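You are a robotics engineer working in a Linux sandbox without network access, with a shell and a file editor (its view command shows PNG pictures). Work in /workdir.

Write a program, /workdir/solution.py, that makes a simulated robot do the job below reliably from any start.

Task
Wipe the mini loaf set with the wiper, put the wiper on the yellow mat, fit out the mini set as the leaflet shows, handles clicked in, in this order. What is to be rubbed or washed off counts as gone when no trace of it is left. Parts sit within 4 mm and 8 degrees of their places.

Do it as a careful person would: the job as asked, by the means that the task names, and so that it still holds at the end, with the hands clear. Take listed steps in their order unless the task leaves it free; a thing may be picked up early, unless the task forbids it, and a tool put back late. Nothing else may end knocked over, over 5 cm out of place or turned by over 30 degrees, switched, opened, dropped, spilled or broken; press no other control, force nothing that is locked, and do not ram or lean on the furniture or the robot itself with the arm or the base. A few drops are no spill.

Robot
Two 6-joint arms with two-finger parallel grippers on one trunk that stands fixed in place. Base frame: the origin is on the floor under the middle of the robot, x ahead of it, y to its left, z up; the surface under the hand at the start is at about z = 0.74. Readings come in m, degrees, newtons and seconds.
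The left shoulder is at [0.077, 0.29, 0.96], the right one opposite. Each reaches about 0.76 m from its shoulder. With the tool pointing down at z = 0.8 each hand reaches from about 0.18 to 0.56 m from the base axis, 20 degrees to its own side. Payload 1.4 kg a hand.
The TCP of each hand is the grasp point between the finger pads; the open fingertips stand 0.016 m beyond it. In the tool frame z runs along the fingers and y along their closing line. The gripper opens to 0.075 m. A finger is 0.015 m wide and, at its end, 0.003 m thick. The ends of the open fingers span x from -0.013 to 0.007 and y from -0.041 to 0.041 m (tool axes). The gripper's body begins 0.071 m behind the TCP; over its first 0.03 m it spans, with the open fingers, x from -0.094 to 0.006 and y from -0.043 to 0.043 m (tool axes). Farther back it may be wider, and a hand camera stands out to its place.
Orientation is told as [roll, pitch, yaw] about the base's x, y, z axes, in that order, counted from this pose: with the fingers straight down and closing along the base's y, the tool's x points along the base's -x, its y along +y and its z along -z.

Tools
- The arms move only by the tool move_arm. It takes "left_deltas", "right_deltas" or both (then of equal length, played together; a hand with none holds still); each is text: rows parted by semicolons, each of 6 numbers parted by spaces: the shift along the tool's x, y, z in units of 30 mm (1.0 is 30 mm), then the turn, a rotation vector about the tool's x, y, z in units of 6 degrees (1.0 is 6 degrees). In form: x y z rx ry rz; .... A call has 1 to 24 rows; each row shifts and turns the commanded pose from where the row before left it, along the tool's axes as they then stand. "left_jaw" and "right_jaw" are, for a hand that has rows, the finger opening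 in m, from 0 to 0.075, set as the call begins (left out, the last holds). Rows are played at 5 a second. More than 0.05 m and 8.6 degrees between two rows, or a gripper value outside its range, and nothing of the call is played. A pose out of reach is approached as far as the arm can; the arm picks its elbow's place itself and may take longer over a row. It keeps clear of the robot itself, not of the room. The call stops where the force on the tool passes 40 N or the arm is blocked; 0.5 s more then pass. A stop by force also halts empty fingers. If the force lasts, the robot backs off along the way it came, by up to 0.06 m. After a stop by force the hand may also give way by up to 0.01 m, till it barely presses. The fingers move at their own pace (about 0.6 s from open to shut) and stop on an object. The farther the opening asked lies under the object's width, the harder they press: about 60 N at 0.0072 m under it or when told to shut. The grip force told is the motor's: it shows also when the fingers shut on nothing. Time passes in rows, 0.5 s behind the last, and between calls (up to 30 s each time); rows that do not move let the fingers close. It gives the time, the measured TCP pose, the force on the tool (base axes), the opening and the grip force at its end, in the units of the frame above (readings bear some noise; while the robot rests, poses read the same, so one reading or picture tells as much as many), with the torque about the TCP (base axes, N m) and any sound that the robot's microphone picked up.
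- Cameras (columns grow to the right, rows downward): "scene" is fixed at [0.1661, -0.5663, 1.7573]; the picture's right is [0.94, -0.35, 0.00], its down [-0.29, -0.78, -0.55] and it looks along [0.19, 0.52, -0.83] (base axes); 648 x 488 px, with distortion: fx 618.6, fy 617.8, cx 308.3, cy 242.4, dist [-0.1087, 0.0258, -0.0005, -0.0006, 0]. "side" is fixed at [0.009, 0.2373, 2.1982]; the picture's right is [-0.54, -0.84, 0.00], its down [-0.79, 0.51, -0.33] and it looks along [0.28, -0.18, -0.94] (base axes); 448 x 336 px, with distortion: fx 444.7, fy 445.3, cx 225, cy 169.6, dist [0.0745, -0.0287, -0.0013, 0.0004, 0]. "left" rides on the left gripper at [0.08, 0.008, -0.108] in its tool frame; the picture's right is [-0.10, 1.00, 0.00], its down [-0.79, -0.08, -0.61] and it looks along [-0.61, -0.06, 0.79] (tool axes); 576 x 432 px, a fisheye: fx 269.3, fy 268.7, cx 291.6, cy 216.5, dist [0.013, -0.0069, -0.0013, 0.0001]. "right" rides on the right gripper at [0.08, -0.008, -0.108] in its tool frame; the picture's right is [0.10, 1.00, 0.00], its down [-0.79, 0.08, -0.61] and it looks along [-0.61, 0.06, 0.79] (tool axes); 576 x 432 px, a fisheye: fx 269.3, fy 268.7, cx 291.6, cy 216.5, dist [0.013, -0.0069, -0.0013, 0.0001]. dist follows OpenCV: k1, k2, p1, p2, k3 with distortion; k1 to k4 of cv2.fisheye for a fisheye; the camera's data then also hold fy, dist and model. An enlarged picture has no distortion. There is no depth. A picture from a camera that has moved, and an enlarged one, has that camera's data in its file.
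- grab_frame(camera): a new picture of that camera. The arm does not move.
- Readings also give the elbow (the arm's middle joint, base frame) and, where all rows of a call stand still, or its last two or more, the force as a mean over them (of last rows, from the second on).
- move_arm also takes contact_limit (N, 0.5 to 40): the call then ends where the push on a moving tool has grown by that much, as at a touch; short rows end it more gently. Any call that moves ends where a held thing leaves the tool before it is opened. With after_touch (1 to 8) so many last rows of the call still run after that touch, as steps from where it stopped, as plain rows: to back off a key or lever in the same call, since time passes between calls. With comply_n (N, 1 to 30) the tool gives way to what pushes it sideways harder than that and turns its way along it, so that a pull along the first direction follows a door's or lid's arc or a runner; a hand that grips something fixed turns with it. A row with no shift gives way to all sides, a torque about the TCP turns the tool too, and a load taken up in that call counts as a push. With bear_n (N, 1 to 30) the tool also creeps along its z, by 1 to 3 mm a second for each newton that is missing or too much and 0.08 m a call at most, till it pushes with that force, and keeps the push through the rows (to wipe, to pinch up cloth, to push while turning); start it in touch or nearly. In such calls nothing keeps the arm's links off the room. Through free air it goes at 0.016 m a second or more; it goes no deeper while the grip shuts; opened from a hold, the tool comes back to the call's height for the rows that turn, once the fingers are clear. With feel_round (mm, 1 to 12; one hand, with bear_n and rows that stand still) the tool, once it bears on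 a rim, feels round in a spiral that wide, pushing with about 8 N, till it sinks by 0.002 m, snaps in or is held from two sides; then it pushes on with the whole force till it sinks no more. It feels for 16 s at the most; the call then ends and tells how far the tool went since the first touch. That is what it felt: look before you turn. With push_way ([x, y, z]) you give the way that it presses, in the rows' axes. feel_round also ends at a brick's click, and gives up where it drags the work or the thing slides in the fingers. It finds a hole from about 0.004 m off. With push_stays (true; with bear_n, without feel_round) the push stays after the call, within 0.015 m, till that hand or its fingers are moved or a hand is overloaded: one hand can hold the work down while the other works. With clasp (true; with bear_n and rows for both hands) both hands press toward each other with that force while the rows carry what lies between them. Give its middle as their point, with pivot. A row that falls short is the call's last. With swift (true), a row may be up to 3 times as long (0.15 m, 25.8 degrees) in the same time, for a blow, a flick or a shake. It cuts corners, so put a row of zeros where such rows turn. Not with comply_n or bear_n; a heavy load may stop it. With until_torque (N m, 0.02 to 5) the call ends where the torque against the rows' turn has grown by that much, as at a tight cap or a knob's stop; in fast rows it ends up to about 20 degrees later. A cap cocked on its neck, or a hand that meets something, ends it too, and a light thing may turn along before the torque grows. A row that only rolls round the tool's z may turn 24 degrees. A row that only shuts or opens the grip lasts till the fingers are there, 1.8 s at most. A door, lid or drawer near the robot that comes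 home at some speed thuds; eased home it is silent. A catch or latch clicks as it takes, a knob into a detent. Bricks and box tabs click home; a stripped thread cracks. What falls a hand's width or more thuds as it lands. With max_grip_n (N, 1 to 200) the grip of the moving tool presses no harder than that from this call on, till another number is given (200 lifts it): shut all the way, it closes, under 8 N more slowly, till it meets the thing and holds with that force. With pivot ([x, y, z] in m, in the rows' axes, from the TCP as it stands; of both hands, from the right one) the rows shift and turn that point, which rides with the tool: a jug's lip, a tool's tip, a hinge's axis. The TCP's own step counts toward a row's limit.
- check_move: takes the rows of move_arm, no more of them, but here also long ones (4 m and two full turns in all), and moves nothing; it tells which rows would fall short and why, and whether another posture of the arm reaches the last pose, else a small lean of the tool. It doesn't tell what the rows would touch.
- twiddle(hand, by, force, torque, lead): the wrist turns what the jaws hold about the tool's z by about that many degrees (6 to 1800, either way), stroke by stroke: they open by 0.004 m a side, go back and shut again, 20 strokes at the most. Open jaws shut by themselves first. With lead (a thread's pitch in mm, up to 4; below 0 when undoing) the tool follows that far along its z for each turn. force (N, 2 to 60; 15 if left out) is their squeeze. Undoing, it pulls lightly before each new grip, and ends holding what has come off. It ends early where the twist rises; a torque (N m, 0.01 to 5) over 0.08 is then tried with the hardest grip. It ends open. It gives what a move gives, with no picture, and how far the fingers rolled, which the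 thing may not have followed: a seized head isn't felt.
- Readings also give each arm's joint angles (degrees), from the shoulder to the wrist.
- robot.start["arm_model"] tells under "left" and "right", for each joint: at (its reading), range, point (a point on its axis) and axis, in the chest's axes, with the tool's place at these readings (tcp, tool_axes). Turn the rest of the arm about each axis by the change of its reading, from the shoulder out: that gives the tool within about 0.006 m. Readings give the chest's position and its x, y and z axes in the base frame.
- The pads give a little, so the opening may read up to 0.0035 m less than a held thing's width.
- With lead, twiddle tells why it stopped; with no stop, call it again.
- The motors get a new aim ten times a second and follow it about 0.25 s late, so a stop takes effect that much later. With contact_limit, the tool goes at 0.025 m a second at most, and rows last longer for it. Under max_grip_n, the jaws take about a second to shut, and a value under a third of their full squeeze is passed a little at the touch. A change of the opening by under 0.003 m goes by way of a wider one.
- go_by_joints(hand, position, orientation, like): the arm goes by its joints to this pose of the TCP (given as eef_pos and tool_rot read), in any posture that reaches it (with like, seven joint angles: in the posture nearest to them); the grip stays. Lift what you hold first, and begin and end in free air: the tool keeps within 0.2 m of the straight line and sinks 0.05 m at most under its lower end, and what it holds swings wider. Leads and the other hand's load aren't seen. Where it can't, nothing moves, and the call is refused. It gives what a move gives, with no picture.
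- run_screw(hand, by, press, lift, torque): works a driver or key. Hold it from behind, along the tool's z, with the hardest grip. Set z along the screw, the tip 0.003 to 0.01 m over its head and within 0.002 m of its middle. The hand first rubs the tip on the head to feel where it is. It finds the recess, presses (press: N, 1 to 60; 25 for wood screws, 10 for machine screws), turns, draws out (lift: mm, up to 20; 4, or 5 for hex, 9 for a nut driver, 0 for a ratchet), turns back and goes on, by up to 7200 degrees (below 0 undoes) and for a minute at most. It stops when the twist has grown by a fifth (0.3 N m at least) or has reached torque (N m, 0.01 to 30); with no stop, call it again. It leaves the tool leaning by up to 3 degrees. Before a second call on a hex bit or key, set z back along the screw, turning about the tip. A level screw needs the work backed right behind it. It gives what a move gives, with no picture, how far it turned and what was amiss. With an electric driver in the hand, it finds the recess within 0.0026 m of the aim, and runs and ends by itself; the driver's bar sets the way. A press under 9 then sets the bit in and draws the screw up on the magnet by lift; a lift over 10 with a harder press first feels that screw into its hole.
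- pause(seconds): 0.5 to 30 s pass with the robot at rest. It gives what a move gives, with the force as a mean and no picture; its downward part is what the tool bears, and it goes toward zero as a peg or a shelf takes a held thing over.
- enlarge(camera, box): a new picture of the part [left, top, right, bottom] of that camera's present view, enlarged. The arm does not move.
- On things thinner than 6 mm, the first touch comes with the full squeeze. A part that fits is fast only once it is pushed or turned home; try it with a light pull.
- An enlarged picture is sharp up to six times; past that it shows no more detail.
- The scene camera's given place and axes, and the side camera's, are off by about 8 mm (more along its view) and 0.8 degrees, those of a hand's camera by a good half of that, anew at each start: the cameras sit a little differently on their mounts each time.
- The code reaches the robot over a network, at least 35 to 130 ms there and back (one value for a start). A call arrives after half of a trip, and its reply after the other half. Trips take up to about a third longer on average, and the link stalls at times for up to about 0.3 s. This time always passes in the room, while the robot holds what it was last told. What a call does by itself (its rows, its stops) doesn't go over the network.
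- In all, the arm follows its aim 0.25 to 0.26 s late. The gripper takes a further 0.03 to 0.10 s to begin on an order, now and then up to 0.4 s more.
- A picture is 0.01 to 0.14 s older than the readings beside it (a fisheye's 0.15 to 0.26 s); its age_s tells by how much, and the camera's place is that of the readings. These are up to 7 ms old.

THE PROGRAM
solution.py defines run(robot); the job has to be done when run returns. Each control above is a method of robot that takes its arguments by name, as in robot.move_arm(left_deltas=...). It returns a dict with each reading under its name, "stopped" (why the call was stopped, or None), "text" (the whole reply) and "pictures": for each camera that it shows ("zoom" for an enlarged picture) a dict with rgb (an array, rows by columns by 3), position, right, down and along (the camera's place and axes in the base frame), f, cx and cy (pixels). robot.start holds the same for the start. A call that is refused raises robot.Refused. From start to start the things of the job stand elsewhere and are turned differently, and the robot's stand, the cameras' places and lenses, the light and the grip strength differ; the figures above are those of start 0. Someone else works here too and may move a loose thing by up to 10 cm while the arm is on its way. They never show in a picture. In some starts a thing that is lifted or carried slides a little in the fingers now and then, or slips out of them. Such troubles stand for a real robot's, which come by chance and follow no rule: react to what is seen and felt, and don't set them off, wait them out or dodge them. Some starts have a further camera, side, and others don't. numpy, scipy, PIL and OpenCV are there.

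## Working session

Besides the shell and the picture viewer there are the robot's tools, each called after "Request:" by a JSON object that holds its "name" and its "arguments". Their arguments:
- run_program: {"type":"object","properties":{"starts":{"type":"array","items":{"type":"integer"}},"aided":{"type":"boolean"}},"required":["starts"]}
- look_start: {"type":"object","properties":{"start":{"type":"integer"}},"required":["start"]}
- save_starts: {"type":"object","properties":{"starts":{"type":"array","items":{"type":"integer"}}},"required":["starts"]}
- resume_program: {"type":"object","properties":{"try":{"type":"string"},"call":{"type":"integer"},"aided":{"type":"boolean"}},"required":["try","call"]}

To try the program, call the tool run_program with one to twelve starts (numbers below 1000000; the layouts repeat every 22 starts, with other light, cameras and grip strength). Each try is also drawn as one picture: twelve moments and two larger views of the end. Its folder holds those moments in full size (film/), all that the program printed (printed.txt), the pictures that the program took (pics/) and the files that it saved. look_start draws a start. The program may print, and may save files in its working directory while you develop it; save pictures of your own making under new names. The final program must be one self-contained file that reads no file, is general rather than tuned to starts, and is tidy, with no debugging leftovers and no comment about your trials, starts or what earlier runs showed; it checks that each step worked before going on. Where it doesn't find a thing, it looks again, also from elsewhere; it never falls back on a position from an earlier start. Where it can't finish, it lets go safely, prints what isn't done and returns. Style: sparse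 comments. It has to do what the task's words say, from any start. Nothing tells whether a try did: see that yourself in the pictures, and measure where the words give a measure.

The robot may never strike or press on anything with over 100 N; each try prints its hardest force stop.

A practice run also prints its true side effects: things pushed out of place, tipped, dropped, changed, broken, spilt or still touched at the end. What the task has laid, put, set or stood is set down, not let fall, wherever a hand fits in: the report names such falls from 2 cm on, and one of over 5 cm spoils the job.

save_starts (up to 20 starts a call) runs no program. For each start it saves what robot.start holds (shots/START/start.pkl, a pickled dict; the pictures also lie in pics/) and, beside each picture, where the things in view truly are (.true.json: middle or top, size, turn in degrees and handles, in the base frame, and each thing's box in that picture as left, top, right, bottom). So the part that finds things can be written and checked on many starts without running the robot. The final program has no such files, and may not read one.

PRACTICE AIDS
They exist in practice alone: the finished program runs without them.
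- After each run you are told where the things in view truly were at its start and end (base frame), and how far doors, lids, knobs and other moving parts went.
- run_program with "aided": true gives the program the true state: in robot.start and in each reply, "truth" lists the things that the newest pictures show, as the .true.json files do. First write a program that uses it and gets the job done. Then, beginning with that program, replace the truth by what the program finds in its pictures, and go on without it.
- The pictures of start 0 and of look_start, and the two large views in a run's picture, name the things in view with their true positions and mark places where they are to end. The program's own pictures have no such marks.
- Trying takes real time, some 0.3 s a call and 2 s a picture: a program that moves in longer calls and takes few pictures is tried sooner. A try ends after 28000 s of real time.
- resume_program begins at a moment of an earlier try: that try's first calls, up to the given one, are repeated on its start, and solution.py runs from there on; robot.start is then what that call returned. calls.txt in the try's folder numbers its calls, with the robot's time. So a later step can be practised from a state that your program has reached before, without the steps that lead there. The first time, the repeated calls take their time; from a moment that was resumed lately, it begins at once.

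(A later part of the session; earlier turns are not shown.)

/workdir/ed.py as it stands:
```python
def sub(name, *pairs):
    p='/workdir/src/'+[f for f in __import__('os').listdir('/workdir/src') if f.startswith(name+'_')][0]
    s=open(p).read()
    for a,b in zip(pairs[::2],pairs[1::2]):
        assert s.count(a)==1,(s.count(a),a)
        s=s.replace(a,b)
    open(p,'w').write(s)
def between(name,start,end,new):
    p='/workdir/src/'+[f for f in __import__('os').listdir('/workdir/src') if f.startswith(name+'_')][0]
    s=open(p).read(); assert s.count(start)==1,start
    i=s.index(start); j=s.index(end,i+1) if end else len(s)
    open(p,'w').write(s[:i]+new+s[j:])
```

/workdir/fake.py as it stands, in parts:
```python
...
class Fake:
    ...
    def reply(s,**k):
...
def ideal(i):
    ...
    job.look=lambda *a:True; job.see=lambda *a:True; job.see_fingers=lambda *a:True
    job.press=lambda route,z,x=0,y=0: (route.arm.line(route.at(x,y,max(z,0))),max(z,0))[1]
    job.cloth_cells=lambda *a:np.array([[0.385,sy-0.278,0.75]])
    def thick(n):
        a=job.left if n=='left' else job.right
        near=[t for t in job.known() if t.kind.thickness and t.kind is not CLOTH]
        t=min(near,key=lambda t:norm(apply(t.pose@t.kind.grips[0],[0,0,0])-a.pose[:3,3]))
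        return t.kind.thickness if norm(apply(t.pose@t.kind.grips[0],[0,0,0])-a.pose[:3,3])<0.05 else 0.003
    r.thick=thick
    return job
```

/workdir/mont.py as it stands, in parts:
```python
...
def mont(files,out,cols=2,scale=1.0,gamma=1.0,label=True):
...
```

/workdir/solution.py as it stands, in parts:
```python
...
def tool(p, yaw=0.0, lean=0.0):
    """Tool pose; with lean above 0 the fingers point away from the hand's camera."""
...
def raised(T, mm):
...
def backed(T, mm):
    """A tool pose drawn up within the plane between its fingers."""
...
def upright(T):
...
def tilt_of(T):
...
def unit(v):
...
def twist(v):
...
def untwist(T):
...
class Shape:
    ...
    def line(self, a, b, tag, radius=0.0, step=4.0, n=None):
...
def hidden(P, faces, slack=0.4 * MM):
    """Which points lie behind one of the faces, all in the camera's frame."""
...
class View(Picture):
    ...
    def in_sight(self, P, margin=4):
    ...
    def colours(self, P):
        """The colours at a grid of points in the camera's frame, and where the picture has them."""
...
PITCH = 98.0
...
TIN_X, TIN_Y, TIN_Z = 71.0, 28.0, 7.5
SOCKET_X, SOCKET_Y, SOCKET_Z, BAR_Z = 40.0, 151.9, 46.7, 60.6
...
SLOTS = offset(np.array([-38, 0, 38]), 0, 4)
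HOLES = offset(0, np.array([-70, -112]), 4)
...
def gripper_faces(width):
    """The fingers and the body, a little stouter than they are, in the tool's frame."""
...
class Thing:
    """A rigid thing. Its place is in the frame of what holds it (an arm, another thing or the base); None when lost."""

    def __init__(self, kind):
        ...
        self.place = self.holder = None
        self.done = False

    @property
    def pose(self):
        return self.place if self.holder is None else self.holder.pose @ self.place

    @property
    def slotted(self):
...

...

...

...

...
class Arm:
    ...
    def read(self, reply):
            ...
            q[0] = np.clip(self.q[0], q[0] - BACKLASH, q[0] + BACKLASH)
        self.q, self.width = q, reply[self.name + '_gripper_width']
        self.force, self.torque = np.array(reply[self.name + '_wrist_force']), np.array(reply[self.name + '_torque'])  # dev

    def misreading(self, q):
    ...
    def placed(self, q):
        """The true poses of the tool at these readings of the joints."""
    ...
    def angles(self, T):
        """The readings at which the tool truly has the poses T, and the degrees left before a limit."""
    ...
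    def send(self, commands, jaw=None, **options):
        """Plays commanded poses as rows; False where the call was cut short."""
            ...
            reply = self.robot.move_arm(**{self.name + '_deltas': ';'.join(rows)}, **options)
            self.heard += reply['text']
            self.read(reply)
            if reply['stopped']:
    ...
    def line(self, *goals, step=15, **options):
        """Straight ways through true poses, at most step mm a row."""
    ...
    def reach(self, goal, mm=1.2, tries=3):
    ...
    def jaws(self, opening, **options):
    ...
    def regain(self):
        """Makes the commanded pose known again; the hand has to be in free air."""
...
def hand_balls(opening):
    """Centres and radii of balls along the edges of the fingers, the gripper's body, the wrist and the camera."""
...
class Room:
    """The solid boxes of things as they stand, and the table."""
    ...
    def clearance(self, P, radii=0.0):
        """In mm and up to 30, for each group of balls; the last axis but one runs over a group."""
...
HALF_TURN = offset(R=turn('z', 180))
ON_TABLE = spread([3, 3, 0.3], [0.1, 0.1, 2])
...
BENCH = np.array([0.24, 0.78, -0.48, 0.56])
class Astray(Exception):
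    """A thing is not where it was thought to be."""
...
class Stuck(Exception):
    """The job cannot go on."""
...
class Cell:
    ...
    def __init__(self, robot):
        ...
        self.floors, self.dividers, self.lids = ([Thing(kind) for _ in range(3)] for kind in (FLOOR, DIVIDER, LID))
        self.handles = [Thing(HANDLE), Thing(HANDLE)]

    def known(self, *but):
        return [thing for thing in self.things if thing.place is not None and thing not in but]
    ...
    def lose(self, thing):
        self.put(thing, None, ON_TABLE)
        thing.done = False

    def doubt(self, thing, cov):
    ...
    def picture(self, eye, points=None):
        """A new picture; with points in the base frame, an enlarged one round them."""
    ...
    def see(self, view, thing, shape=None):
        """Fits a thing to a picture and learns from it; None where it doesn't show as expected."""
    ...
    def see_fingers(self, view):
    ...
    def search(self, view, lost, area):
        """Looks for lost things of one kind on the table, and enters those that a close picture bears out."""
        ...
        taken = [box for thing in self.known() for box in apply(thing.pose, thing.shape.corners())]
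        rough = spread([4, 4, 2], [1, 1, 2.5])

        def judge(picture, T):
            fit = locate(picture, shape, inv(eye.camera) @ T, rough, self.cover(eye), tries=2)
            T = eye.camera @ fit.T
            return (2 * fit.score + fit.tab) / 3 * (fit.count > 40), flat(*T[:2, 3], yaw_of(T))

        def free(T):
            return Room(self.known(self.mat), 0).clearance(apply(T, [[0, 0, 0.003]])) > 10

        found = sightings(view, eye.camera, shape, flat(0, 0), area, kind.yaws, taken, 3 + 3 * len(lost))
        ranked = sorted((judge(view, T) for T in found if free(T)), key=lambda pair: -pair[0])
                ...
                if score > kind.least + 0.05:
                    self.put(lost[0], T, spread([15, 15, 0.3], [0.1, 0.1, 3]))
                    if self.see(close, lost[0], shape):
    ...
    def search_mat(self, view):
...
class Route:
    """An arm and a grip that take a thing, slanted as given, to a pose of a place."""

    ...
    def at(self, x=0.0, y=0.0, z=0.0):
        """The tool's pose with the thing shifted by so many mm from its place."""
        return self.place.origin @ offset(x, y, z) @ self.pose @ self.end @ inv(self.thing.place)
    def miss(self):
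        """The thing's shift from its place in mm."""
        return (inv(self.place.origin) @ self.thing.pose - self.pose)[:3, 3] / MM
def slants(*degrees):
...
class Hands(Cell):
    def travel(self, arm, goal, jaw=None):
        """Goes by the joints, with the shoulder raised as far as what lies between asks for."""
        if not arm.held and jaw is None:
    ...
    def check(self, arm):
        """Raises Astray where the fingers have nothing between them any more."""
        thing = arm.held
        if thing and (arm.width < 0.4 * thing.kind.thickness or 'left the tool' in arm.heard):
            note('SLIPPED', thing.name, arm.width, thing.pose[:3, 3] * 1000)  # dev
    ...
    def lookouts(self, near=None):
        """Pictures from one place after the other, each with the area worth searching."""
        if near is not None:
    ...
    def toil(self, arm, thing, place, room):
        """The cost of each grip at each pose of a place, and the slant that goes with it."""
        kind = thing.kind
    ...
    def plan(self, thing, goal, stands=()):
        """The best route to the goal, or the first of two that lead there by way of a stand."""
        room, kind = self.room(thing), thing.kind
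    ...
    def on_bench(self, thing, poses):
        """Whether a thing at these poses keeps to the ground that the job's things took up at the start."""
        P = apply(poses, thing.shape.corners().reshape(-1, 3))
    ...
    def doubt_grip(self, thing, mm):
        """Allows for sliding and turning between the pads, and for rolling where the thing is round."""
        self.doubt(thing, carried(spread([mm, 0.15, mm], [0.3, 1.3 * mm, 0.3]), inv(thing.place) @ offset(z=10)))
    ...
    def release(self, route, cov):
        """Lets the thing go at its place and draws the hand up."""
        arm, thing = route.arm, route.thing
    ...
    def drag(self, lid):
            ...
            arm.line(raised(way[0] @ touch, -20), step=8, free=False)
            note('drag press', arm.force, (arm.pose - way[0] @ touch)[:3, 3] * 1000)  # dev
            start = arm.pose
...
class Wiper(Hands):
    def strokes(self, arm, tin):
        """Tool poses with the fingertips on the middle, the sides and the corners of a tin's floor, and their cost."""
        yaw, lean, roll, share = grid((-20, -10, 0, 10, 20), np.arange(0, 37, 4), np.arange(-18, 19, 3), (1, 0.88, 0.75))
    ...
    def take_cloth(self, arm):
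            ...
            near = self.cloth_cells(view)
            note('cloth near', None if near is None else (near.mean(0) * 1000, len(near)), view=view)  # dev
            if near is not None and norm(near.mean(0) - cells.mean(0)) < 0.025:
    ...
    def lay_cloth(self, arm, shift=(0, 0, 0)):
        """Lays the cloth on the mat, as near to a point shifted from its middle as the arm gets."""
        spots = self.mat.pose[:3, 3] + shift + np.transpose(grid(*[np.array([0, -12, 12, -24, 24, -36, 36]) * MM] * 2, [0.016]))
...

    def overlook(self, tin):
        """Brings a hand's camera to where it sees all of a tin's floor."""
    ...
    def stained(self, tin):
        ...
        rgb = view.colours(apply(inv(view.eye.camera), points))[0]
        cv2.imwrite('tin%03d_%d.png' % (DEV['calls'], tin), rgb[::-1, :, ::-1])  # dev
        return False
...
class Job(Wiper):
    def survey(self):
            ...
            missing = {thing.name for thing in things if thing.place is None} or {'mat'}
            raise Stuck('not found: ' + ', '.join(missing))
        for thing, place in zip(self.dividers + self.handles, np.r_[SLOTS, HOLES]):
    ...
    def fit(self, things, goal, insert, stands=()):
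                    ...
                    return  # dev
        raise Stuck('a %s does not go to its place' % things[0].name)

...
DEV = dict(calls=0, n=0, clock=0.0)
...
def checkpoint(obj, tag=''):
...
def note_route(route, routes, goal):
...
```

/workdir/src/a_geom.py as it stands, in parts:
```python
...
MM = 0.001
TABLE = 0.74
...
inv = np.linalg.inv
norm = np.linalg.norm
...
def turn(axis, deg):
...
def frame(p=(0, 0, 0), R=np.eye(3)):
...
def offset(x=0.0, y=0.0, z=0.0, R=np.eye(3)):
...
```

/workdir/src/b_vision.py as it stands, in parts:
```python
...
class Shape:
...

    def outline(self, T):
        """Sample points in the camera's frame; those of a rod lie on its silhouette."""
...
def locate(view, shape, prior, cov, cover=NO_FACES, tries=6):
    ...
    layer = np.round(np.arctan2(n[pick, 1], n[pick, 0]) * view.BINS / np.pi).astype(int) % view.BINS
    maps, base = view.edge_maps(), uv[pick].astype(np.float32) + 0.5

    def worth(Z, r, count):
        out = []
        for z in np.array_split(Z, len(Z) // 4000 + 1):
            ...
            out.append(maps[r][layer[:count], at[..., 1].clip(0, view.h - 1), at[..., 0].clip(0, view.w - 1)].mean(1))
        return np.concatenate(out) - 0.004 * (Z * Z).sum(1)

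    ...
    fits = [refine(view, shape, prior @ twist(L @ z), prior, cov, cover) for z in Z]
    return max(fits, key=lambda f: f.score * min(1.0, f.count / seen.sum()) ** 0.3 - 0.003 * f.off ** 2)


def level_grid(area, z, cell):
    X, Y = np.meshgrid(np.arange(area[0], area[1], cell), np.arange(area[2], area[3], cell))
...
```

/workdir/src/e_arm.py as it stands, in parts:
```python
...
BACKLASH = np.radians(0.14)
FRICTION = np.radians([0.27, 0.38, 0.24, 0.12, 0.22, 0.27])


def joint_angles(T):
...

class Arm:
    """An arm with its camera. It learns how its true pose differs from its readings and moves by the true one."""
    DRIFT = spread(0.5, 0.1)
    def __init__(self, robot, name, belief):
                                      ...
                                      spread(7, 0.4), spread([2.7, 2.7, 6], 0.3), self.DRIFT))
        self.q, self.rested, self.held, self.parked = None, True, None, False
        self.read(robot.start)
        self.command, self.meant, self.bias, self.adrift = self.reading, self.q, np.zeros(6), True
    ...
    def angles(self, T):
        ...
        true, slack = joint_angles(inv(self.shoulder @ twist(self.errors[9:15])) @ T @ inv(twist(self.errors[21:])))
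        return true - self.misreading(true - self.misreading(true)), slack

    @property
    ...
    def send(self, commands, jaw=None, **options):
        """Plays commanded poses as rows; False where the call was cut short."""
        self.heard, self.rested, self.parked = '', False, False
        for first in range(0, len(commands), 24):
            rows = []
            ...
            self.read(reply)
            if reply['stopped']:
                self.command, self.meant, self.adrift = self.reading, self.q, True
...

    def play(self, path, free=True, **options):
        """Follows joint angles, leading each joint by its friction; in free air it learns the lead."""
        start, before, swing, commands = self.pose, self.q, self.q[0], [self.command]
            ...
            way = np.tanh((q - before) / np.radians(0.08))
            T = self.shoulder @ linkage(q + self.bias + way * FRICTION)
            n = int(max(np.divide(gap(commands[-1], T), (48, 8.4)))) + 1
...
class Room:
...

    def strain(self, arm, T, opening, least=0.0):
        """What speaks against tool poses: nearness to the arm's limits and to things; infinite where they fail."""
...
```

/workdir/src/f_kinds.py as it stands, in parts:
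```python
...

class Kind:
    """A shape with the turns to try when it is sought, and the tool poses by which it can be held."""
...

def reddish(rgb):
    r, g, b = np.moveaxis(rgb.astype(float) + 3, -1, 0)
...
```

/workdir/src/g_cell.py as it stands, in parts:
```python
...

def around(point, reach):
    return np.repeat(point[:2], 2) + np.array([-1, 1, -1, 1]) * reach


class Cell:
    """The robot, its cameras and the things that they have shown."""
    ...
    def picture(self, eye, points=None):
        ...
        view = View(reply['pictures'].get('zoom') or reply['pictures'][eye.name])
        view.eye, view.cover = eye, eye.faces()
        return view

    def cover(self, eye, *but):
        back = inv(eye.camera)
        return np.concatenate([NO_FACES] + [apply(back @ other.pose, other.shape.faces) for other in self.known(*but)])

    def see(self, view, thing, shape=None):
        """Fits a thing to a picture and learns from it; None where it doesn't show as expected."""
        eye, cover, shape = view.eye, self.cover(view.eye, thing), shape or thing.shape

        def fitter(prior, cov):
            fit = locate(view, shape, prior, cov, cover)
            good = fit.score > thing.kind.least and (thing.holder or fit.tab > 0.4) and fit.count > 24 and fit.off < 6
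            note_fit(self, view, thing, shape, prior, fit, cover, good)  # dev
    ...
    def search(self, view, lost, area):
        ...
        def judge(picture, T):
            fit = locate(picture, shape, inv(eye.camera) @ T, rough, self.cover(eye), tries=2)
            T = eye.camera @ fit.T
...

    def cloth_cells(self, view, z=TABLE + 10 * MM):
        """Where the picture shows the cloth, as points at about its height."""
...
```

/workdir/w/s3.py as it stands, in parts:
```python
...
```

View /workdir/tmp/m.png

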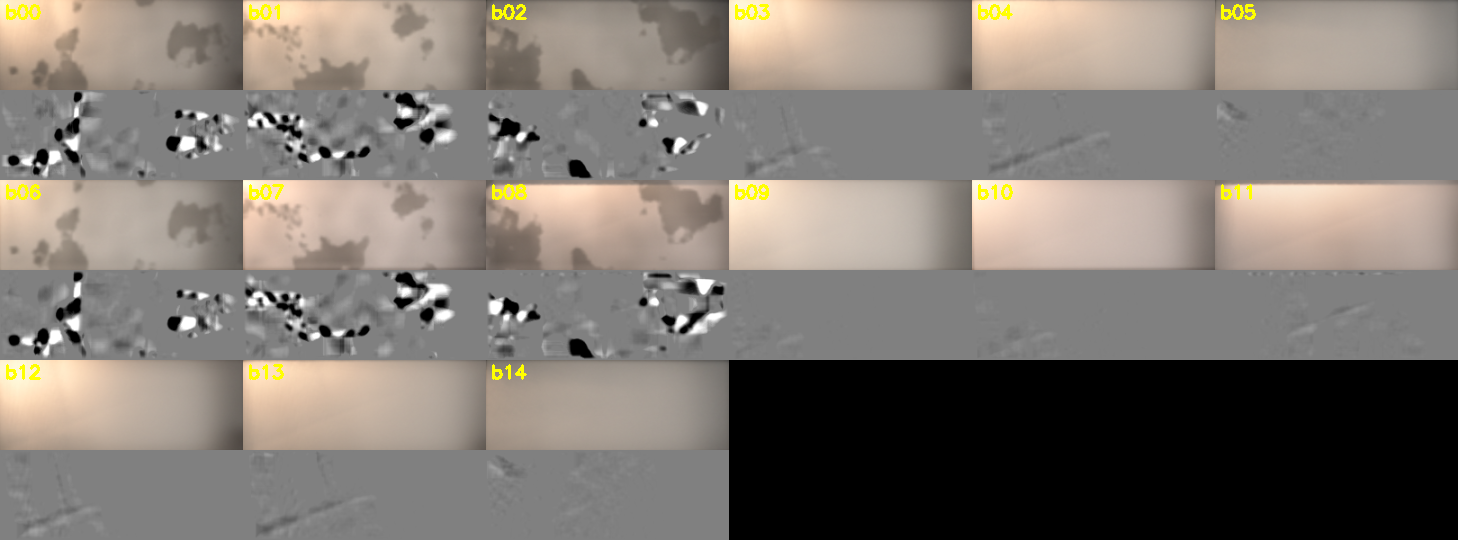

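```bash
cd /workdir; cat > w/stain.py <<'EOF'
from dev import *
def blots(rgb, cell):
    light = cv2.GaussianBlur(np.log(rgb.astype(np.float32).mean(2) + 10), (0, 0), 0.7 / cell)
    n = int(sys.argv[2])
    for axis in (1, 0):
        light = light - ndimage.median_filter(light, (1, n) if axis else (n, 1), mode='mirror')
    return light
out=[]
for f in sorted(glob.glob('/workdir/runs/*/tin*.png'))[-int(sys.argv[1]):]:
    im=cv2.imread(f)
    if im.shape[1]>400: im=cv2.resize(im,None,fx=0.5,fy=0.5,interpolation=cv2.INTER_AREA)
    h,w=im.shape[:2]
    c=im[h//2-50:h//2+50,w//2-136:w//2+134]
    d=blots(c,0.5)
    t=[]
    for p in ((0,0),(100,0),(0,269),(100,269),(50,100)):
        m=np.ones((100,270),np.float32); cv2.circle(m,p[::-1],7,0.9,-1); m=cv2.GaussianBlur(m,(0,0),1.5)
        t.append(blots(c*m[...,None],0.5).min())
    print(f[14:], round(float(d.min()),3), (d<-0.02).sum(), (d<-0.03).sum(), np.round(np.array(t)*100,1))
    o=np.clip(128+d*2000,0,255).astype(np.uint8); p='/workdir/tmp/b%02d.png'%len(out); cv2.imwrite(p,np.vstack([c,np.dstack([o]*3)])); out.append(p)
os.system('cd /workdir; python3 mont.py tmp/m.png 6 0.9 1 '+' '.join(out))
EOF
./py w/stain.py 30 41; ./py w/stain.py 30 29
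```

```text
017_start11/tin032_98.png -0.29 2107 1659 [-29. -29. -29. -29. -29.]
017_start11/tin036_0.png -0.238 2169 1740 [-23.8 -23.8 -23.8 -23.8 -25. ]
017_start11/tin040_-98.png -0.213 1656 1298 [-21.3 -21.3 -21.3 -21.3 -21.3]
017_start11/tin146_98.png -0.037 51 18 [ -9.3 -11.   -8.6  -3.7  -7.4]
017_start11/tin150_0.png -0.045 14 6 [-13.  -11.3  -8.   -9.6  -8.9]
017_start11/tin154_-98.png -0.046 21 9 [-13.2 -10.1  -9.6  -8.5  -9.2]
017_start20/tin036_98.png -0.286 1880 1524 [-28.6 -28.6 -28.6 -28.6 -28.6]
017_start20/tin041_0.png -0.231 2174 1684 [-23.1 -23.1 -23.1 -23.1 -23.7]
017_start20/tin045_-98.png -0.189 2086 1652 [-18.9 -18.9 -18.9 -18.9 -18.9]
017_start20/tin166_98.png -0.011 0 0 [ -8.1 -10.3  -8.1  -8.6  -8.7]
017_start20/tin171_0.png -0.05 19 10 [ -8.3 -14.5  -7.1  -9.7  -8.2]
017_start20/tin175_-98.png -0.053 26 12 [ -8.8 -10.6 -10.   -8.3  -8.2]
018_start11/tin079_98.png -0.027 56 0 [ -8.1 -11.8  -8.3  -5.1  -7.6]
018_start11/tin083_0.png -0.085 29 21 [-17.3  -9.6  -8.9  -9.   -9.1]
018_start11/tin087_-98.png -0.081 39 26 [-16.6  -9.7 -10.3  -8.1  -9.1]
017_start11/tin032_98.png -0.273 1400 1087 [-27.3 -27.3 -27.3 -27.3 -27.3]
017_start11/tin036_0.png -0.225 1512 1196 [-22.5 -22.5 -22.5 -22.5 -22.8]
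017_start11/tin040_-98.png -0.159 899 618 [-15.9 -15.9 -15.9 -15.9 -15.9]
017_start11/tin146_98.png -0.016 0 0 [-3.2 -4.8 -2.6 -2.5 -5.4]
017_start11/tin150_0.png -0.042 8 4 [-6.4 -5.6 -4.2 -4.4 -4.2]
017_start11/tin154_-98.png -0.027 5 0 [-4.7 -4.9 -3.2 -4.1 -3.3]
017_start20/tin036_98.png -0.251 1318 995 [-25.1 -25.1 -25.1 -25.1 -25.1]
017_start20/tin041_0.png -0.217 1472 1157 [-21.7 -21.7 -21.7 -21.7 -22.2]
017_start20/tin045_-98.png -0.158 1205 927 [-15.8 -15.8 -15.8 -15.8 -15.8]
017_start20/tin166_98.png -0.006 0 0 [-3.5 -5.  -3.2 -4.  -4.7]
017_start20/tin171_0.png -0.044 11 6 [-4.4 -8.5 -4.4 -4.8 -4.9]
017_start20/tin175_-98.png -0.042 14 7 [-6.3 -5.9 -4.2 -4.2 -4.2]
018_start11/tin079_98.png -0.013 0 0 [-2.9 -5.2 -3.7 -2.8 -5.3]
018_start11/tin083_0.png -0.061 14 10 [-8.1 -6.1 -6.1 -6.1 -6.1]
018_start11/tin087_-98.png -0.047 17 7 [-6.3 -4.7 -4.7 -4.7 -4.7]
```

```bash
cd /workdir; for s in 0 1 5 8 9 10 12 13 15 16 19 20; do echo "== $s"; ./lg 20 $s | grep -E 'press div|sits div|ROUTE div' | sed -E 's/from.*slant/slant/' | cut -c1-130; done | grep -v ROUTE | awk '/==/{printf "\n%s ",$2;next} /press/{sub(/.*divider -4 /,""); sub(/\] \[.*/,"]"); printf "%s",$0; next} {sub(/.*sits divider/,""); printf " =>%s\n     ",$0}'
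```

```text
0 [4.68 3.24 5.99] => False [-0.  0.  0. -0. -0. -0.]
     [13.    5.47 11.32] => True [ 0.09 -0.29 -0.1  -0.03  3.29 -2.79]
     [ 1.81  4.1  14.56][ 2.89 -0.34  2.28] => True [ 1.14 -0.47  0.22  0.62  2.41  0.31]
     
1 [ 0.81 -0.39  3.4 ] => True [ 0.9   0.17  0.41  0.76 -4.7  -0.35]
     [ 1.66 -0.6   0.65] => True [ 1.33 -0.09  0.29 -0.02 -4.56 -0.12]
     [ 0.08 -0.53  2.86] => True [-0.28  0.4   0.25  0.06 -5.74  0.14]
     [ 0.96  2.02 -0.38] => True [-2.42  0.08  0.16 -0.03  3.07  0.28]
     
5 [ 0.56 -0.26  2.24] => True [ 0.35 -0.03  0.24  0.22 -5.3  -0.1 ]
     [ 0.57 -1.16  0.94] => True [ 0.88 -0.27  0.3  -0.03 -4.53  0.05]
     [ 0.11 -0.02  1.2 ] => True [ 0.29 -0.02  0.4   0.46 -4.5  -0.08]
     [ 0.34 -1.3   1.26] => True [-2.    0.9   0.39 -0.03  4.79  0.03]
     
8 [ 0.2  -0.24  2.47] => True [-0.32  0.47  0.28 -0.13 -0.16  0.54]
     [1.28 1.01 1.01] => True [-2.42 -0.81  0.51 -0.02  7.6   0.22]
     [ 2.05 -0.73  0.77] => True [ 1.55 -0.04  0.36 -0.   -3.94 -0.41]
     [ 0.17 -0.63  0.28] => True [ 0.21  0.27  0.38 -0.23 -0.47  0.03]
     
9 [-0.32 -0.59  0.73] => True [-2.58 -0.92  0.52  0.13  5.64 -0.16]
     [2.39 2.18 0.63] => True [ 1.6   0.48  0.23  0.07 -4.7   0.18]
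     [ 0.28 -0.24  0.59] => True [ 0.05 -0.27  0.3   0.02 -2.89  0.19]
     [1.62 1.23 0.2 ] => True [-1.43  0.49  0.3   0.04  5.46  0.1 ]
     
10 [2.81 1.16 2.89] => True [-0.9   0.53  0.29  0.2   0.49  0.05]
     [ 1.49 -0.81  0.16] => True [-3.63  0.06  0.41 -0.28  8.98 -0.29]
     [1.13 0.45 1.48] => True [ 0.6   0.61  0.36 -0.04 -4.72 -0.01]
     [0.11 1.24 1.81] => True [-1.15  0.81  0.45  0.09  4.59 -1.68]
     
12 [0.18 0.59 1.31] => True [-2.92 -0.24  0.47 -0.01  6.36 -0.16]
     [ 2.44 -0.03  2.65] => True [-0.56  0.18  0.5  -0.76  4.77 -0.14]
     
13 [1.61 0.46 0.62] => True [ 1.58  0.39  0.35  0.07 -5.18 -0.1 ]
     [-0.24  0.01  1.29] => True [-2.09 -0.73  0.54  0.22  3.92  0.09]
     [-0.49 -0.79  0.32] => True [ 0.07  0.3   0.32  0.08 -5.85 -0.31]
     
15 [0.94 2.27 1.55] => True [-1.45  0.9   0.36 -0.07  4.03  0.25]
     [ 0.16 -1.48  2.39] => True [-2.87 -0.34  0.41 -0.01  2.31 -0.13]
     [0.71 0.39 1.14] => True [ 0.36  0.2   0.26  0.01 -4.46  0.16]
     [ 1.74  4.24 12.76] => True [ 1.14  1.4   0.39 -0.11 -3.61  0.34]
     
16 [2.45 1.63 3.67] => True [-2.73  0.52  0.25 -0.04  3.02  0.19]
     [ 0.5  -1.07  0.34] => True [-1.68 -0.65  0.44  0.06  4.84  0.03]
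     [ 3.35  2.11 -0.13] => True [-0.29  0.32  0.24  0.03  1.38  0.23]
     [0.89 1.72 0.56] => True [ 0.55 -0.41  0.13  0.49  0.2   0.22]
     
19 [1.94 2.31 2.  ] => True [-0.4   0.47  0.22  0.05 -0.47  0.13]
     [ 1.5  -0.78  0.56] => True [-1.85  0.17  0.21  0.01  5.48 -0.08]
     [1.57 2.06 4.02] => True [-0.88  0.18  0.16  0.13 -0.36  0.24]
     [ 0.52 -0.04  0.42] => True [ 0.07  0.15  0.3   0.49  2.21 -1.46]
     
20 [ 0.48 -0.06 -0.11] => True [ 0.3   0.13  0.17  0.13 -4.07  0.3 ]
     [ 4.55  2.34 14.36][1.67 0.47 2.14] => True [-1.3   0.34  0.15  0.1   0.87  0.19]
     [0.46 0.95 1.5 ] => True [-2.67 -0.24  0.13  0.23  5.15  0.11]
     
```

```bash
cd /workdir; cp -r src src_run020; cat > tmp/e.py <<'EOF'
from ed import *
# vision: a shape with few samples leans more on the prior
sub('b', """    def worth(Z, r, count):
        out = []""", """    caution = max(0.003, 0.5 / len(pick))

    def worth(Z, r, count):
        out = []""",
"return np.concatenate(out) - 0.004 * (Z * Z).sum(1)", "return np.concatenate(out) - caution * (Z * Z).sum(1)",
"** 0.3 - 0.003 * f.off ** 2)", "** 0.3 - caution * f.off ** 2)",
"""    maps, base = view.edge_maps(), uv[pick].astype(np.float32) + 0.5

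""", """    maps, base = view.edge_maps(), uv[pick].astype(np.float32) + 0.5
""",
"""    def outline(self, T):""", """    def rims(self):
        \"\"\"Points along the edges of the solids.\"\"\"
        return np.concatenate([np.linspace(box[i], box[i + k], int(norm(box[i + k] - box[i]) / (3.5 * MM)) + 2)
                               for box in self.corners() for k in (1, 2, 4) for i in range(8) if not i & k])

    def outline(self, T):""")
open('src/b_vision.py','a').write('''

def agreement(view, shape, poses, r, count):
    """How well some of a shape's edges meet the picture's, for many poses in the base frame."""
    use = np.random.default_rng(0).permutation(len(shape.P))[:count]
    T = (inv(view.camera) @ poses).astype(np.float32)
    uv, on = (view.project(P) for P in (apply(T, shape.P[use] + step * shape.D[use]).astype(np.float32) for step in (0, MM)))
    layer = np.round(np.arctan2(*np.moveaxis((on - uv) * [1, -1], -1, 0)) * view.BINS / np.pi).astype(int) % view.BINS
    u, v = np.moveaxis((uv + 0.5).astype(int), -1, 0)
    return view.edge_maps()[r][layer, v.clip(0, view.h - 1), u.clip(0, view.w - 1)].mean(1)


def landings(views, shape, rest, last, room, keep=10):
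    """Likely poses of a shape that fell from its last pose and now lies on what was there, level or aslant."""
    rng, area, rims = np.random.default_rng(0), around(last[:3, 3], 0.25), shape.rims()
    heights = ndimage.minimum_filter(room.heights(level_grid(area, 0.0, MM)), 2)
    rest = rest @ frame(-shape.P.mean(0))
    lever = np.radians(norm(apply(rest, rims), axis=1).max() / MM)

    def poses(Z):
        T = offset(Z[:, 0], Z[:, 1], 0, turn('z', Z[:, 2]) @ turn('x', Z[:, 3]) @ turn('y', Z[:, 4])) @ rest
        P = apply(T.astype(np.float32), rims)
        i = ((P[..., :2] - area[::2]) / MM).astype(int).clip(0, min(heights.shape) - 1)
        T[:, 2, 3] += (heights[i[..., 1], i[..., 0]] - P[..., 2]).max(1)
        return T

    def best(Z, r, count, keep, apart):
        value = np.concatenate([sum(agreement(view, shape, T, r, count) for view in views)
                                for T in map(poses, np.array_split(Z, len(Z) // 3000 + 1))])
        Z = Z[np.argsort(-value)]
        first = np.unique(np.round(Z * [1, 1, lever, lever / 2, lever / 2] / apart), axis=0, return_index=True)[1]
        return Z[np.sort(first)[:keep]]

    scatter = np.array([[18, 18, 12, 0, 0], [45, 45, 200, 0, 0], [18, 18, 12, 15, 15], [30, 30, 200, 30, 30]])
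    Z = np.r_[apply(last, shape.P.mean(0))[:2] / MM, yaw_of(last), 0, 0] + rng.standard_normal((240000, 5)) * np.tile(scatter, (60000, 1))
    Z = best(Z, 4, 30, 1200, 4)
    for r, jump, count, apart in ((4, 3, 500, 5), (4, 2, 200, 6), (2, 1.5, 100, 7), (2, 1, 50, 9), (2, 0.6, keep, 12)):
        steps = rng.standard_normal((len(Z), 24, 5)) * jump / [1, 1, lever, lever / 2, lever / 2]
        steps[:, :10, 3:], steps[:, 0] = 0, 0
        Z = best((Z[:, None] + steps).reshape(-1, 5), r, 80, count, apart)
    return poses(Z)
''')
sub('b', "def level_grid(area", """def around(point, reach):
    return np.repeat(point[:2], 2) + np.array([-1, 1, -1, 1]) * reach


def level_grid(area""")
sub('g', """def around(point, reach):
    return np.repeat(point[:2], 2) + np.array([-1, 1, -1, 1]) * reach


""", "")

sub('e', "FRICTION = np.radians([0.27, 0.38, 0.24, 0.12, 0.22, 0.27])\n", "FRICTION = np.radians([0.27, 0.38, 0.24, 0.12, 0.22, 0.27])\nSTIFFNESS = np.repeat([80.0, 10.0], 3)\n",
"class Arm:\n", '''def give(q, force):
    """By how much the joints give while the fingertips press with a force."""
    at = apply(linkage(q + 1e-5 * np.eye(7, 6)), [[0, 0, 0.016]])[:, 0]
    return (at[:6] - at[6]) / 1e-5 @ force / STIFFNESS


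class Arm:
''',
"        self.q, self.rested, self.held, self.parked = None, True, None, False\n", "        self.q, self.rested, self.parked = None, True, False\n        self.held, self.grip_width, self.heard = None, 0.0, ''\n",
"        return true - self.misreading(true - self.misreading(true)), slack\n", "        inward = -self.side * np.degrees(true[..., 0])\n        return true - self.misreading(true - self.misreading(true)), np.minimum(slack, 3 * (65 - inward))\n",
"        self.heard, self.rested, self.parked = '', False, False\n", "        self.rested = self.parked = False\n",
"            if reply['stopped']:", "            if reply['stopped'] or 'out of reach' in reply['text']:",
'''    def play(self, path, free=True, **options):
        """Follows joint angles, leading each joint by its friction; in free air it learns the lead."""''',
'''    def play(self, path, free=True, force=(0, 0, 0), **options):
        """Follows joint angles, leading each joint by its friction and its give; in free air it learns what is left."""''',
"linkage(q + self.bias + way * FRICTION)", "linkage(q + self.bias + way * FRICTION + give(q, force))",
'''    def strain(self''', '''    def heights(self, P):
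        """The top of what stands over points of the ground."""
        top = np.full(P.shape[:-1], self.table)
        for T, half in zip(self.seats, self.halves):
            up = T[2, :3] + 1e-9
            low, high = ((k * np.sign(up) * half - apply(inv(T), P)) / up for k in (-1, 1))
            top = np.where(low.max(-1) < high.min(-1), np.maximum(top, high.min(-1)), top)
        return top

    def strain(self''')

between('f', 'class Kind:', 'def reddish', '''class Grips:
    """Tool poses in a thing's frame, with their cost, the opening to come with and the width to be held."""

    def __init__(self, poses, cost, opening, width):
        self.poses, self.cost, self.opening, self.width = poses, cost, opening, width


class Kind:
    """A shape with the turns to try when it is sought, the ways to hold it, and how it lies when it has fallen."""

    def __init__(self, name, shape, yaws=None, grips=(), rest=np.eye(4), least=0.55):
        self.name, self.shape, self.yaws, self.grips, self.rest, self.least = name, shape, yaws, grips, rest, least


def plate_grips(x, heights, shifts, leans, opening, thickness):
    """Grips from above on the faces of an upright plate that faces along x."""
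    z, shift, lean, way = grid(heights, shifts, leans, (-1, 1))
    cost = ((lean - 20) / 16) ** 2 + shift / 12 + (z - min(heights)) / 6
    return Grips(tips(x, way * shift, z, 90 * way, lean), cost, opening, thickness)


def edge_grips():
    """Grips across a divider's upper corners."""
    lean, yaw = grid((15, 25, 35), (0, 180))
    return Grips(tips(0, 0, 40, yaw, lean) @ offset(z=10), 3 + ((lean - 20) / 16) ** 2, 0.075, 0.0625)


def handle_grips():
    shift, lean, roll, way = grid((0, -10), (15, 28, 38, 46), (-55, -45, -35, -20, 0, 20, 35, 45, 55), (-1, 1))
    poses = offset(z=BAR_Z, R=turn('x', roll)) @ tips(way * (shift + 11 * np.tan(np.radians(lean))), 0, -10, 90 - 90 * way, lean)
    return Grips(poses, ((lean - 25) / 18) ** 2 + ((np.abs(roll) - 15) / 30) ** 2 - shift / 20, 0.029, 0.0146)


ROUND, SQUARE = np.arange(-90, 90, 4), np.arange(-24, 25, 3)
SET = Kind('loaf set', set_shape(), SQUARE, least=0.4)
RACK = Kind('rack', rack_shape(), SQUARE, least=0.45)
FLOOR = Kind('false floor', floor_shape(), ROUND, [plate_grips(0, (13, 16), (0, 9), (12, 20, 27, 33), 0.03, 0.009)])
DIVIDER = Kind('divider', divider_shape(), ROUND,
               [plate_grips(0, (26, 29), (0, 10), (12, 20, 28, 35, 41), 0.018, 0.0016), edge_grips()], offset(R=turn('y', 90)))
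LID = Kind('lid', lid_shape(), ROUND, [plate_grips(-82.3, (15.5,), (0,), (8, 16, 25, 34, 41), 0.024, 0.0024)])
HANDLE = Kind('handle', handle_shape(), ROUND, [handle_grips()], offset(R=turn('x', 84)), 0.42)
CLOTH = Kind('wiper', block_shape(60, 60, -10, 85))


''')

sub('g', "good = fit.score > thing.kind.least and (thing.holder or fit.tab > 0.4) and fit.count > 24 and fit.off < 6", "good = fit.score > thing.kind.least and fit.count > 24 and fit.off < 6",
"        view.eye, view.cover = eye, eye.faces()", "        view.eye, view.camera, view.cover = eye, eye.camera, eye.faces()",
"""    def cover(self, eye, *but):
        back = inv(eye.camera)
        return np.concatenate([NO_FACES] + [apply(back @ other.pose, other.shape.faces) for other in self.known(*but)])
""", """    def cover(self, camera, *but):
        back = inv(camera)
        return np.concatenate([NO_FACES] + [apply(back @ other.pose, other.shape.faces) for other in self.known(*but)])
""",
"self.cover(view.eye, thing), shape or", "self.cover(view.eye.camera, thing), shape or",
"rough, self.cover(eye), tries=2)", "rough, self.cover(eye.camera), tries=2)")
between('g', "    def cloth_cells(", None, '''    def cloth_cells(self, view):
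        """Where the picture shows the cloth, as points at about its height."""
        for z in (10, 40):
            points, rgb, shown = self.plan_view(view, TABLE + z * MM)
            patch = largest_patch(shown & reddish(rgb), 350)
            if patch is None:
                return None
            if np.any(np.abs(apply(inv(self.set.pose), points[patch].mean(0))[:2]) > [0.08, 0.15]):
                break
        return points[patch]

    def trace(self, views, thing, last, seats):
        """Seeks a thing that was last at a pose, in one of the seats or wherever it may have fallen."""
        kind, rough = thing.kind, spread(2.5, 3)
        guesses = [T for T in (last, *seats) if gap(T, last)[0] < 150] + list(landings(views, kind.shape, kind.rest, last, self.room()))
        covers, found = [self.cover(view.camera) for view in views], []
        for T in guesses:
            cov, fits = carried(rough, frame(kind.shape.P.mean(0))), []
            for view, cover in list(zip(views, covers)) * 2:
                fits.append(locate(view, kind.shape, inv(view.camera) @ T, cov, cover, 2))
                T, cov = view.camera @ fits[-1].T, fits[-1].cov + spread(0.7, 0.3)
            twin = any(other.kind is kind and norm(other.points().mean(0) - apply(T, kind.shape.P.mean(0))) < 0.006 for other in self.known())
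            score = sum(fit.score * fit.count for fit in fits[len(views):]) / (sum(fit.count for fit in fits[len(views):]) + 15)
            found.append((0 if twin else score, T))
            note('trace', '%.2f' % score, twin, [(round(float(f.score), 2), f.count) for f in fits[len(views):]], mmdeg(inv(flat(0, 0)) @ T).round(1))  # dev
        score, T = max(found, key=lambda pair: pair[0])
        for view in views: note('traced', view=view, items=[(kind.shape, inv(view.camera) @ T, self.cover(view.camera))])  # dev
        if score > kind.least:
            self.put(thing, T, spread(1.5, 1.5))
            if not self.look(views[-1].eye, thing):
                self.lose(thing)
        return thing.place is not None
''')
EOF
cp ed.py tmp/ed.py; ./py tmp/e.py; cat py
```

```text
#!/bin/bash
cd /workdir; PYTHONPATH=/workdir:$PYTHONPATH exec python3 "$@"
```

```bash
cd /workdir; cat > tmp/e.py <<'EOF'
from ed import *
sub('e', "        self.q, self.width = q, reply[self.name + '_gripper_width']\n", "        self.q, self.width = q, reply[self.name + '_gripper_width']\n        self.heard += reply.get('text', '')\n",
"            self.heard += reply['text']\n            self.read(reply)", "            self.read(reply)")
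sub('f', "ROUND, SQUARE = np.arange(-90, 90, 4), np.arange(-24, 25, 3)", "SQUARE, HALF_ROUND, ROUND = np.arange(-24, 25, 3), np.arange(-90, 90, 4), np.arange(-180, 180, 6)",
"floor_shape(), ROUND", "floor_shape(), HALF_ROUND", "lid_shape(), ROUND", "lid_shape(), HALF_ROUND",
"""               [plate_grips(0, (26, 29), (0, 10), (12, 20, 28, 35, 41), 0.018, 0.0016), edge_grips()], offset(R=turn('y', 90)))""",
"""               [plate_grips(0, (26, 29), (0, 10), (12, 20, 28, 35, 41), 0.018, 0.0016), edge_grips()],
               offset(-20, 0, 0.8, turn('y', 90)))""",
"offset(R=turn('x', 84))", "offset(0, 35, 1.2, turn('x', 84))")
sub('d', "        self.done = False\n", "        self.done = self.traced = self.clicked = False\n",
'''    @property
    def stance(self):
        """Its place, less the lean that a slot allows."""
        return upright(self.place) if self.slotted else self.place
''', '''    @property
    def stance(self):
        """Its pose, less the lean that a slot allows."""
        return upright(self.pose @ offset(z=9)) @ offset(z=-9) if self.slotted else self.pose
''')
sub('g', "        thing.done = False\n", "        thing.done = thing.clicked = False\n",
"""            T = eye.camera @ fit.T
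            return (2 * fit.score + fit.tab) / 3 * (fit.count > 40), flat(*T[:2, 3], yaw_of(T))""",
"""            T = eye.camera @ fit.T @ inv(kind.rest)
            return (2 * fit.score + fit.tab) / 3 * (fit.count > 40), flat(*T[:2, 3], yaw_of(T)) @ kind.rest""",
"rough = spread([4, 4, 2], [1, 1, 2.5])", "rough, level = (carried(cov, inv(kind.rest)) for cov in (spread([4, 4, 2], [1, 1, 2.5]), spread([15, 15, 0.3], [0.1, 0.1, 3])))",
"apply(T, [[0, 0, 0.003]])) > 10", "apply(T @ inv(kind.rest), [[0, 0, 0.003]])) > 10",
"shape, flat(0, 0), area", "shape, flat(0, 0) @ kind.rest, area",
"self.put(lost[0], T, spread([15, 15, 0.3], [0.1, 0.1, 3]))", "self.put(lost[0], T, level)",
"        self.handles = [Thing(HANDLE), Thing(HANDLE)]\n", "        self.handles = [Thing(HANDLE), Thing(HANDLE)]\n        self.seats, self.bounds = {}, None\n")
EOF
./py tmp/e.py
cat > src/h_hands.py <<'EOF'


# ---------------------------------------------------------------- moving things

STILL = np.eye(4)[None]
LIFT = offset(z=np.array([0, 22, 50]))
SLANTS = offset(z=9) @ offset(R=turn('y', np.array([0, -3, 3, -6, 6]))) @ offset(z=-9)
PARKING = {side: tool([0.16, 0.525 * side, 0.98], 66 * side, 5) for side in (-1, 1)}
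UP = np.array([0.0, 0.0, 1.0])


class Place:
    """Poses for a thing in a holder's frame, the shifts on the way there, the slants that it may have there,
    and how deep in mm it sinks into a slot or socket."""

    def __init__(self, holder, poses, steps=LIFT, slants=STILL, depth=0.0):
        self.holder, self.poses, self.steps, self.slants, self.depth = holder, poses, steps, slants, depth

    @property
    def origin(self):
        return np.eye(4) if self.holder is None else self.holder.pose

    def holds(self, thing):
        if thing.place is None or isinstance(thing.holder, Arm):
            return False
        misses = (gap(self.origin @ pose @ offset(z=12), thing.pose @ offset(z=12)) for pose in self.poses)
        return any(mm < 3.6 and deg < 4 + 1.3 * tilt_of(self.slants[-1]) for mm, deg in misses)


class Route:
    """An arm and a grip that take a thing, slanted as given, to a pose of a place."""

    def __init__(self, cost, thing, arm=None, grips=None, grip=None, start=None, place=None, pose=None, end=None):
        self.cost, self.thing, self.arm, self.grips, self.grip = cost, thing, arm, grips, grip
        self.start, self.place, self.pose, self.end = start, place, pose, end
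        self.source = thing.stance

    def at(self, x=0.0, y=0.0, z=0.0):
        """The tool's pose with the thing shifted by so many mm from its place."""
        return self.place.origin @ offset(x, y, z) @ self.pose @ self.end @ inv(self.thing.place)

    def miss(self):
        """The thing's shift from its place in mm."""
        return (inv(self.place.origin) @ self.thing.pose - self.pose)[:3, 3] / MM

    def engaged(self):
        """Whether a lid is on its rim or a handle in its sockets already."""
        return self.place.holder is not None and np.all(np.abs(self.miss()) < [150 if self.thing.kind is LID else 4, 4, 4])


class Hands(Cell):

    def travel(self, arm, goal, jaw=None):
        """Goes by the joints, with the shoulder raised as far as what lies between asks for."""
        if not arm.held and jaw is None:
            jaw = arm.width
        if goal is not PARKING[arm.side]:
            self.park(*(other for other in self.arms if other is not arm))
        room, (centres, radii) = self.room(), hand_balls(max(arm.width, jaw or 0))
        if arm.held:
            load = apply(arm.held.place, np.r_[arm.held.shape.P[::4], arm.held.shape.corners().reshape(-1, 3)])
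            centres, radii = np.r_[centres, load], np.r_[radii, np.zeros(len(load))]
        a, b, t = arm.meant, arm.angles(goal)[0], np.linspace(0, 1, 41)[:, None]
        ways = []
        for lift in np.radians([0, 3, 6, 10, 15, 22]):
            wait = min(0.12, lift)
            way = a + (b - a) * np.clip((t - wait) / (1 - 2 * wait), 0, 1)
            way[:, 1:2] -= lift * np.minimum(1, np.minimum(t, 1 - t) / 0.2)
            poses = arm.placed(way)
            clear = room.clearance(apply(poses, centres), radii)
            need = np.min([clear[i] + 0.25 * norm(poses[:, :3, 3] - poses[i, :3, 3], axis=1) / MM for i in (0, -1)], 0)
            ways.append((min(0, (clear - np.minimum(need, 22) + 2).min()), way, poses))
            if ways[-1][0] == 0:
                break
        _, way, poses = max(ways, key=lambda found: found[0])
        note('travel', arm.name, 'lifts', [round(float(w[0])) for w in ways], goal[:3, 3] * 1000)  # dev
        rows = np.cumsum([0] + [max(*np.divide(gap(A, B), (36, 7.2)), 1e-6) for A, B in zip(poses, poses[1:])])
        share = np.linspace(0, 1, int(rows[-1] * 1.1) + 3)[1:]
        share -= 0.08 / np.pi * np.sin(2 * np.pi * share)
        path = np.transpose([np.interp(share * rows[-1], rows, joint) for joint in way.T])
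        if arm.adrift and room.clearance(apply(arm.pose, centres), radii) > 20:
            arm.regain()
        for _ in range(3):
            if arm.play(path, jaw=jaw):
                break
            self.check(arm)
            path = path[norm(path - arm.q, axis=1).argmin():]
        self.check(arm)

    def park(self, *arms):
        for arm in arms:
            if not arm.parked:
                self.travel(arm, PARKING[arm.side])
                arm.parked = True

    def check(self, arm):
        """Raises Astray where the fingers have nothing between them any more."""
        if arm.held and (arm.width < 0.4 * arm.grip_width or 'left the tool' in arm.heard):
            note('SLIPPED', arm.held.name, arm.width, arm.held.pose[:3, 3] * 1000)  # dev
            raise Astray(arm.held)

    def overlooks(self, points, count=3):
        """Brings a hand's camera over the points, each time to another spot, and yields its arm."""
        points, room = points[np.linspace(0, len(points) - 1, 24).astype(int)], self.room()
        x, y, z = grid((-150, -110, -75, -40, 0), (-70, -35, 0, 35, 70), (150, 185, 220))
        spots, costs, poses = points.mean(0) + np.c_[x, y, z] * MM, [], []
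        turns = tips(0, 0, 0, *grid(np.arange(-90, 91, 18), (-5, 3, 12, 22, 32)))[:, :3, :3]
        for arm in self.arms:
            T = frame(spots[:, None], turns) @ frame(-arm.eye[:3, 3])
            cost = room.strain(arm, T, 0.075, 10) + 1.5 * np.abs(arm.angles(T)[0] - arm.meant).max(-1) + arm.parked
            fine = np.isfinite(cost)
            P = apply(inv(T[fine] @ arm.eye), points)
            behind = hidden(P.reshape(-1, 3), apply(inv(arm.eye), gripper_faces(0.075))).reshape(P.shape[:2])
            cost[fine] += 60 * (behind | ~arm.lens.in_sight(P, 12)).mean(1)
            costs.append(cost)
            poses.append(T)
        blocked = np.array([hidden(points - spot, self.cover(frame(spot))).mean() for spot in spots])
        costs = np.array(costs) + (60 * blocked + ((x + 50) / 60) ** 2 + (y / 45) ** 2)[:, None]
        for _ in range(count):
            a, s, t = np.unravel_index(costs.argmin(), costs.shape)
            if not np.isfinite(costs.min()):
                return
            note('overlook', self.arms[a].name, '%.1f' % costs.min(), x[s], y[s], z[s], round(yaw_of(poses[a][s, t] @ HALF_TURN)))  # dev
            self.travel(self.arms[a], poses[a][s, t], 0.075)
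            yield self.arms[a]
            costs[:, norm(spots[:, :2] - spots[s, :2], axis=1) < 0.068] += 30

    def lookouts(self, near=None):
        """Pictures from one place after the other, each with the area worth searching."""
        self.park(*self.arms)
        for camera in self.fixed:
            yield self.picture(camera), BENCH
        spots = np.transpose(grid((0.38, 0.58), (-0.32, -0.1, 0.12, 0.34)))
        for x, y in sorted(spots, key=lambda spot: 0 if near is None else norm(spot - near[:2])):
            arm = self.left if y > 0 else self.right
            self.travel(arm, tool([0.16 + 0.6 * x, y, 0.9], -20 * arm.side * (abs(y) < 0.2), 50 * x - 19), 0.075)
            view = self.picture(arm)
            if self.set.place is not None:
                self.see(view, self.set)
            yield view, around((x, y), 0.2)

    def find(self, things, near=None):
        for view, area in self.lookouts(near):
            for kind in dict.fromkeys(thing.kind for thing in things):
                lost = [thing for thing in things if thing.kind is kind and thing.place is None]
                if lost and (kind is SET or self.set.place is not None):
                    self.search(view, lost, area)
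            if self.mat is None and self.set.place is not None:
                self.search_mat(view)
            if self.mat and all(thing.place is not None for thing in things):
                return True
        return False

    def free_seats(self, kind):
        return [seat for seat in self.seats[kind] if not any(seat.holds(thing) for thing in self.known() if thing.kind is kind)]

    def drop(self, thing):
        """Gives a thing up for lost, and takes the hand that held it away."""
        arm = thing.holder
        self.lose(thing)
        if isinstance(arm, Arm):
            arm.line(arm.pose, free=False, jaw=arm.grip_width + 0.02)
            arm.line(backed(arm.pose, 60))

    def recover(self, thing):
        """Finds a thing again that has slipped, has been moved or has missed its place."""
        last, middle, views = thing.pose, thing.points().mean(0), []
        self.drop(thing)
        self.last = last; checkpoint(self, 'astray')  # dev
        seats = self.free_seats(thing.kind)
        patch = level_grid(around(middle, 0.05), 0.0, 0.02)
        patch[..., 2] = np.minimum(self.room().heights(patch), TABLE + 0.06) + 2 * MM
        for arm in self.overlooks(patch.reshape(-1, 3)):
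            views.append(self.picture(arm))
            self.see(views[-1], self.set)
            views[-1].camera = arm.camera
            if len(views) > 1 and self.trace(views, thing, last, [seat.origin @ seat.poses[0] for seat in seats]):
                break
        if thing.place is None and not self.find([thing], middle):
            raise Stuck('a %s is nowhere to be seen' % thing.name)
        thing.traced = True
        for seat in seats:
            if seat.holds(thing):
                self.put(thing, inv(seat.origin) @ thing.pose, spread(0.7, 0.7), seat.holder)
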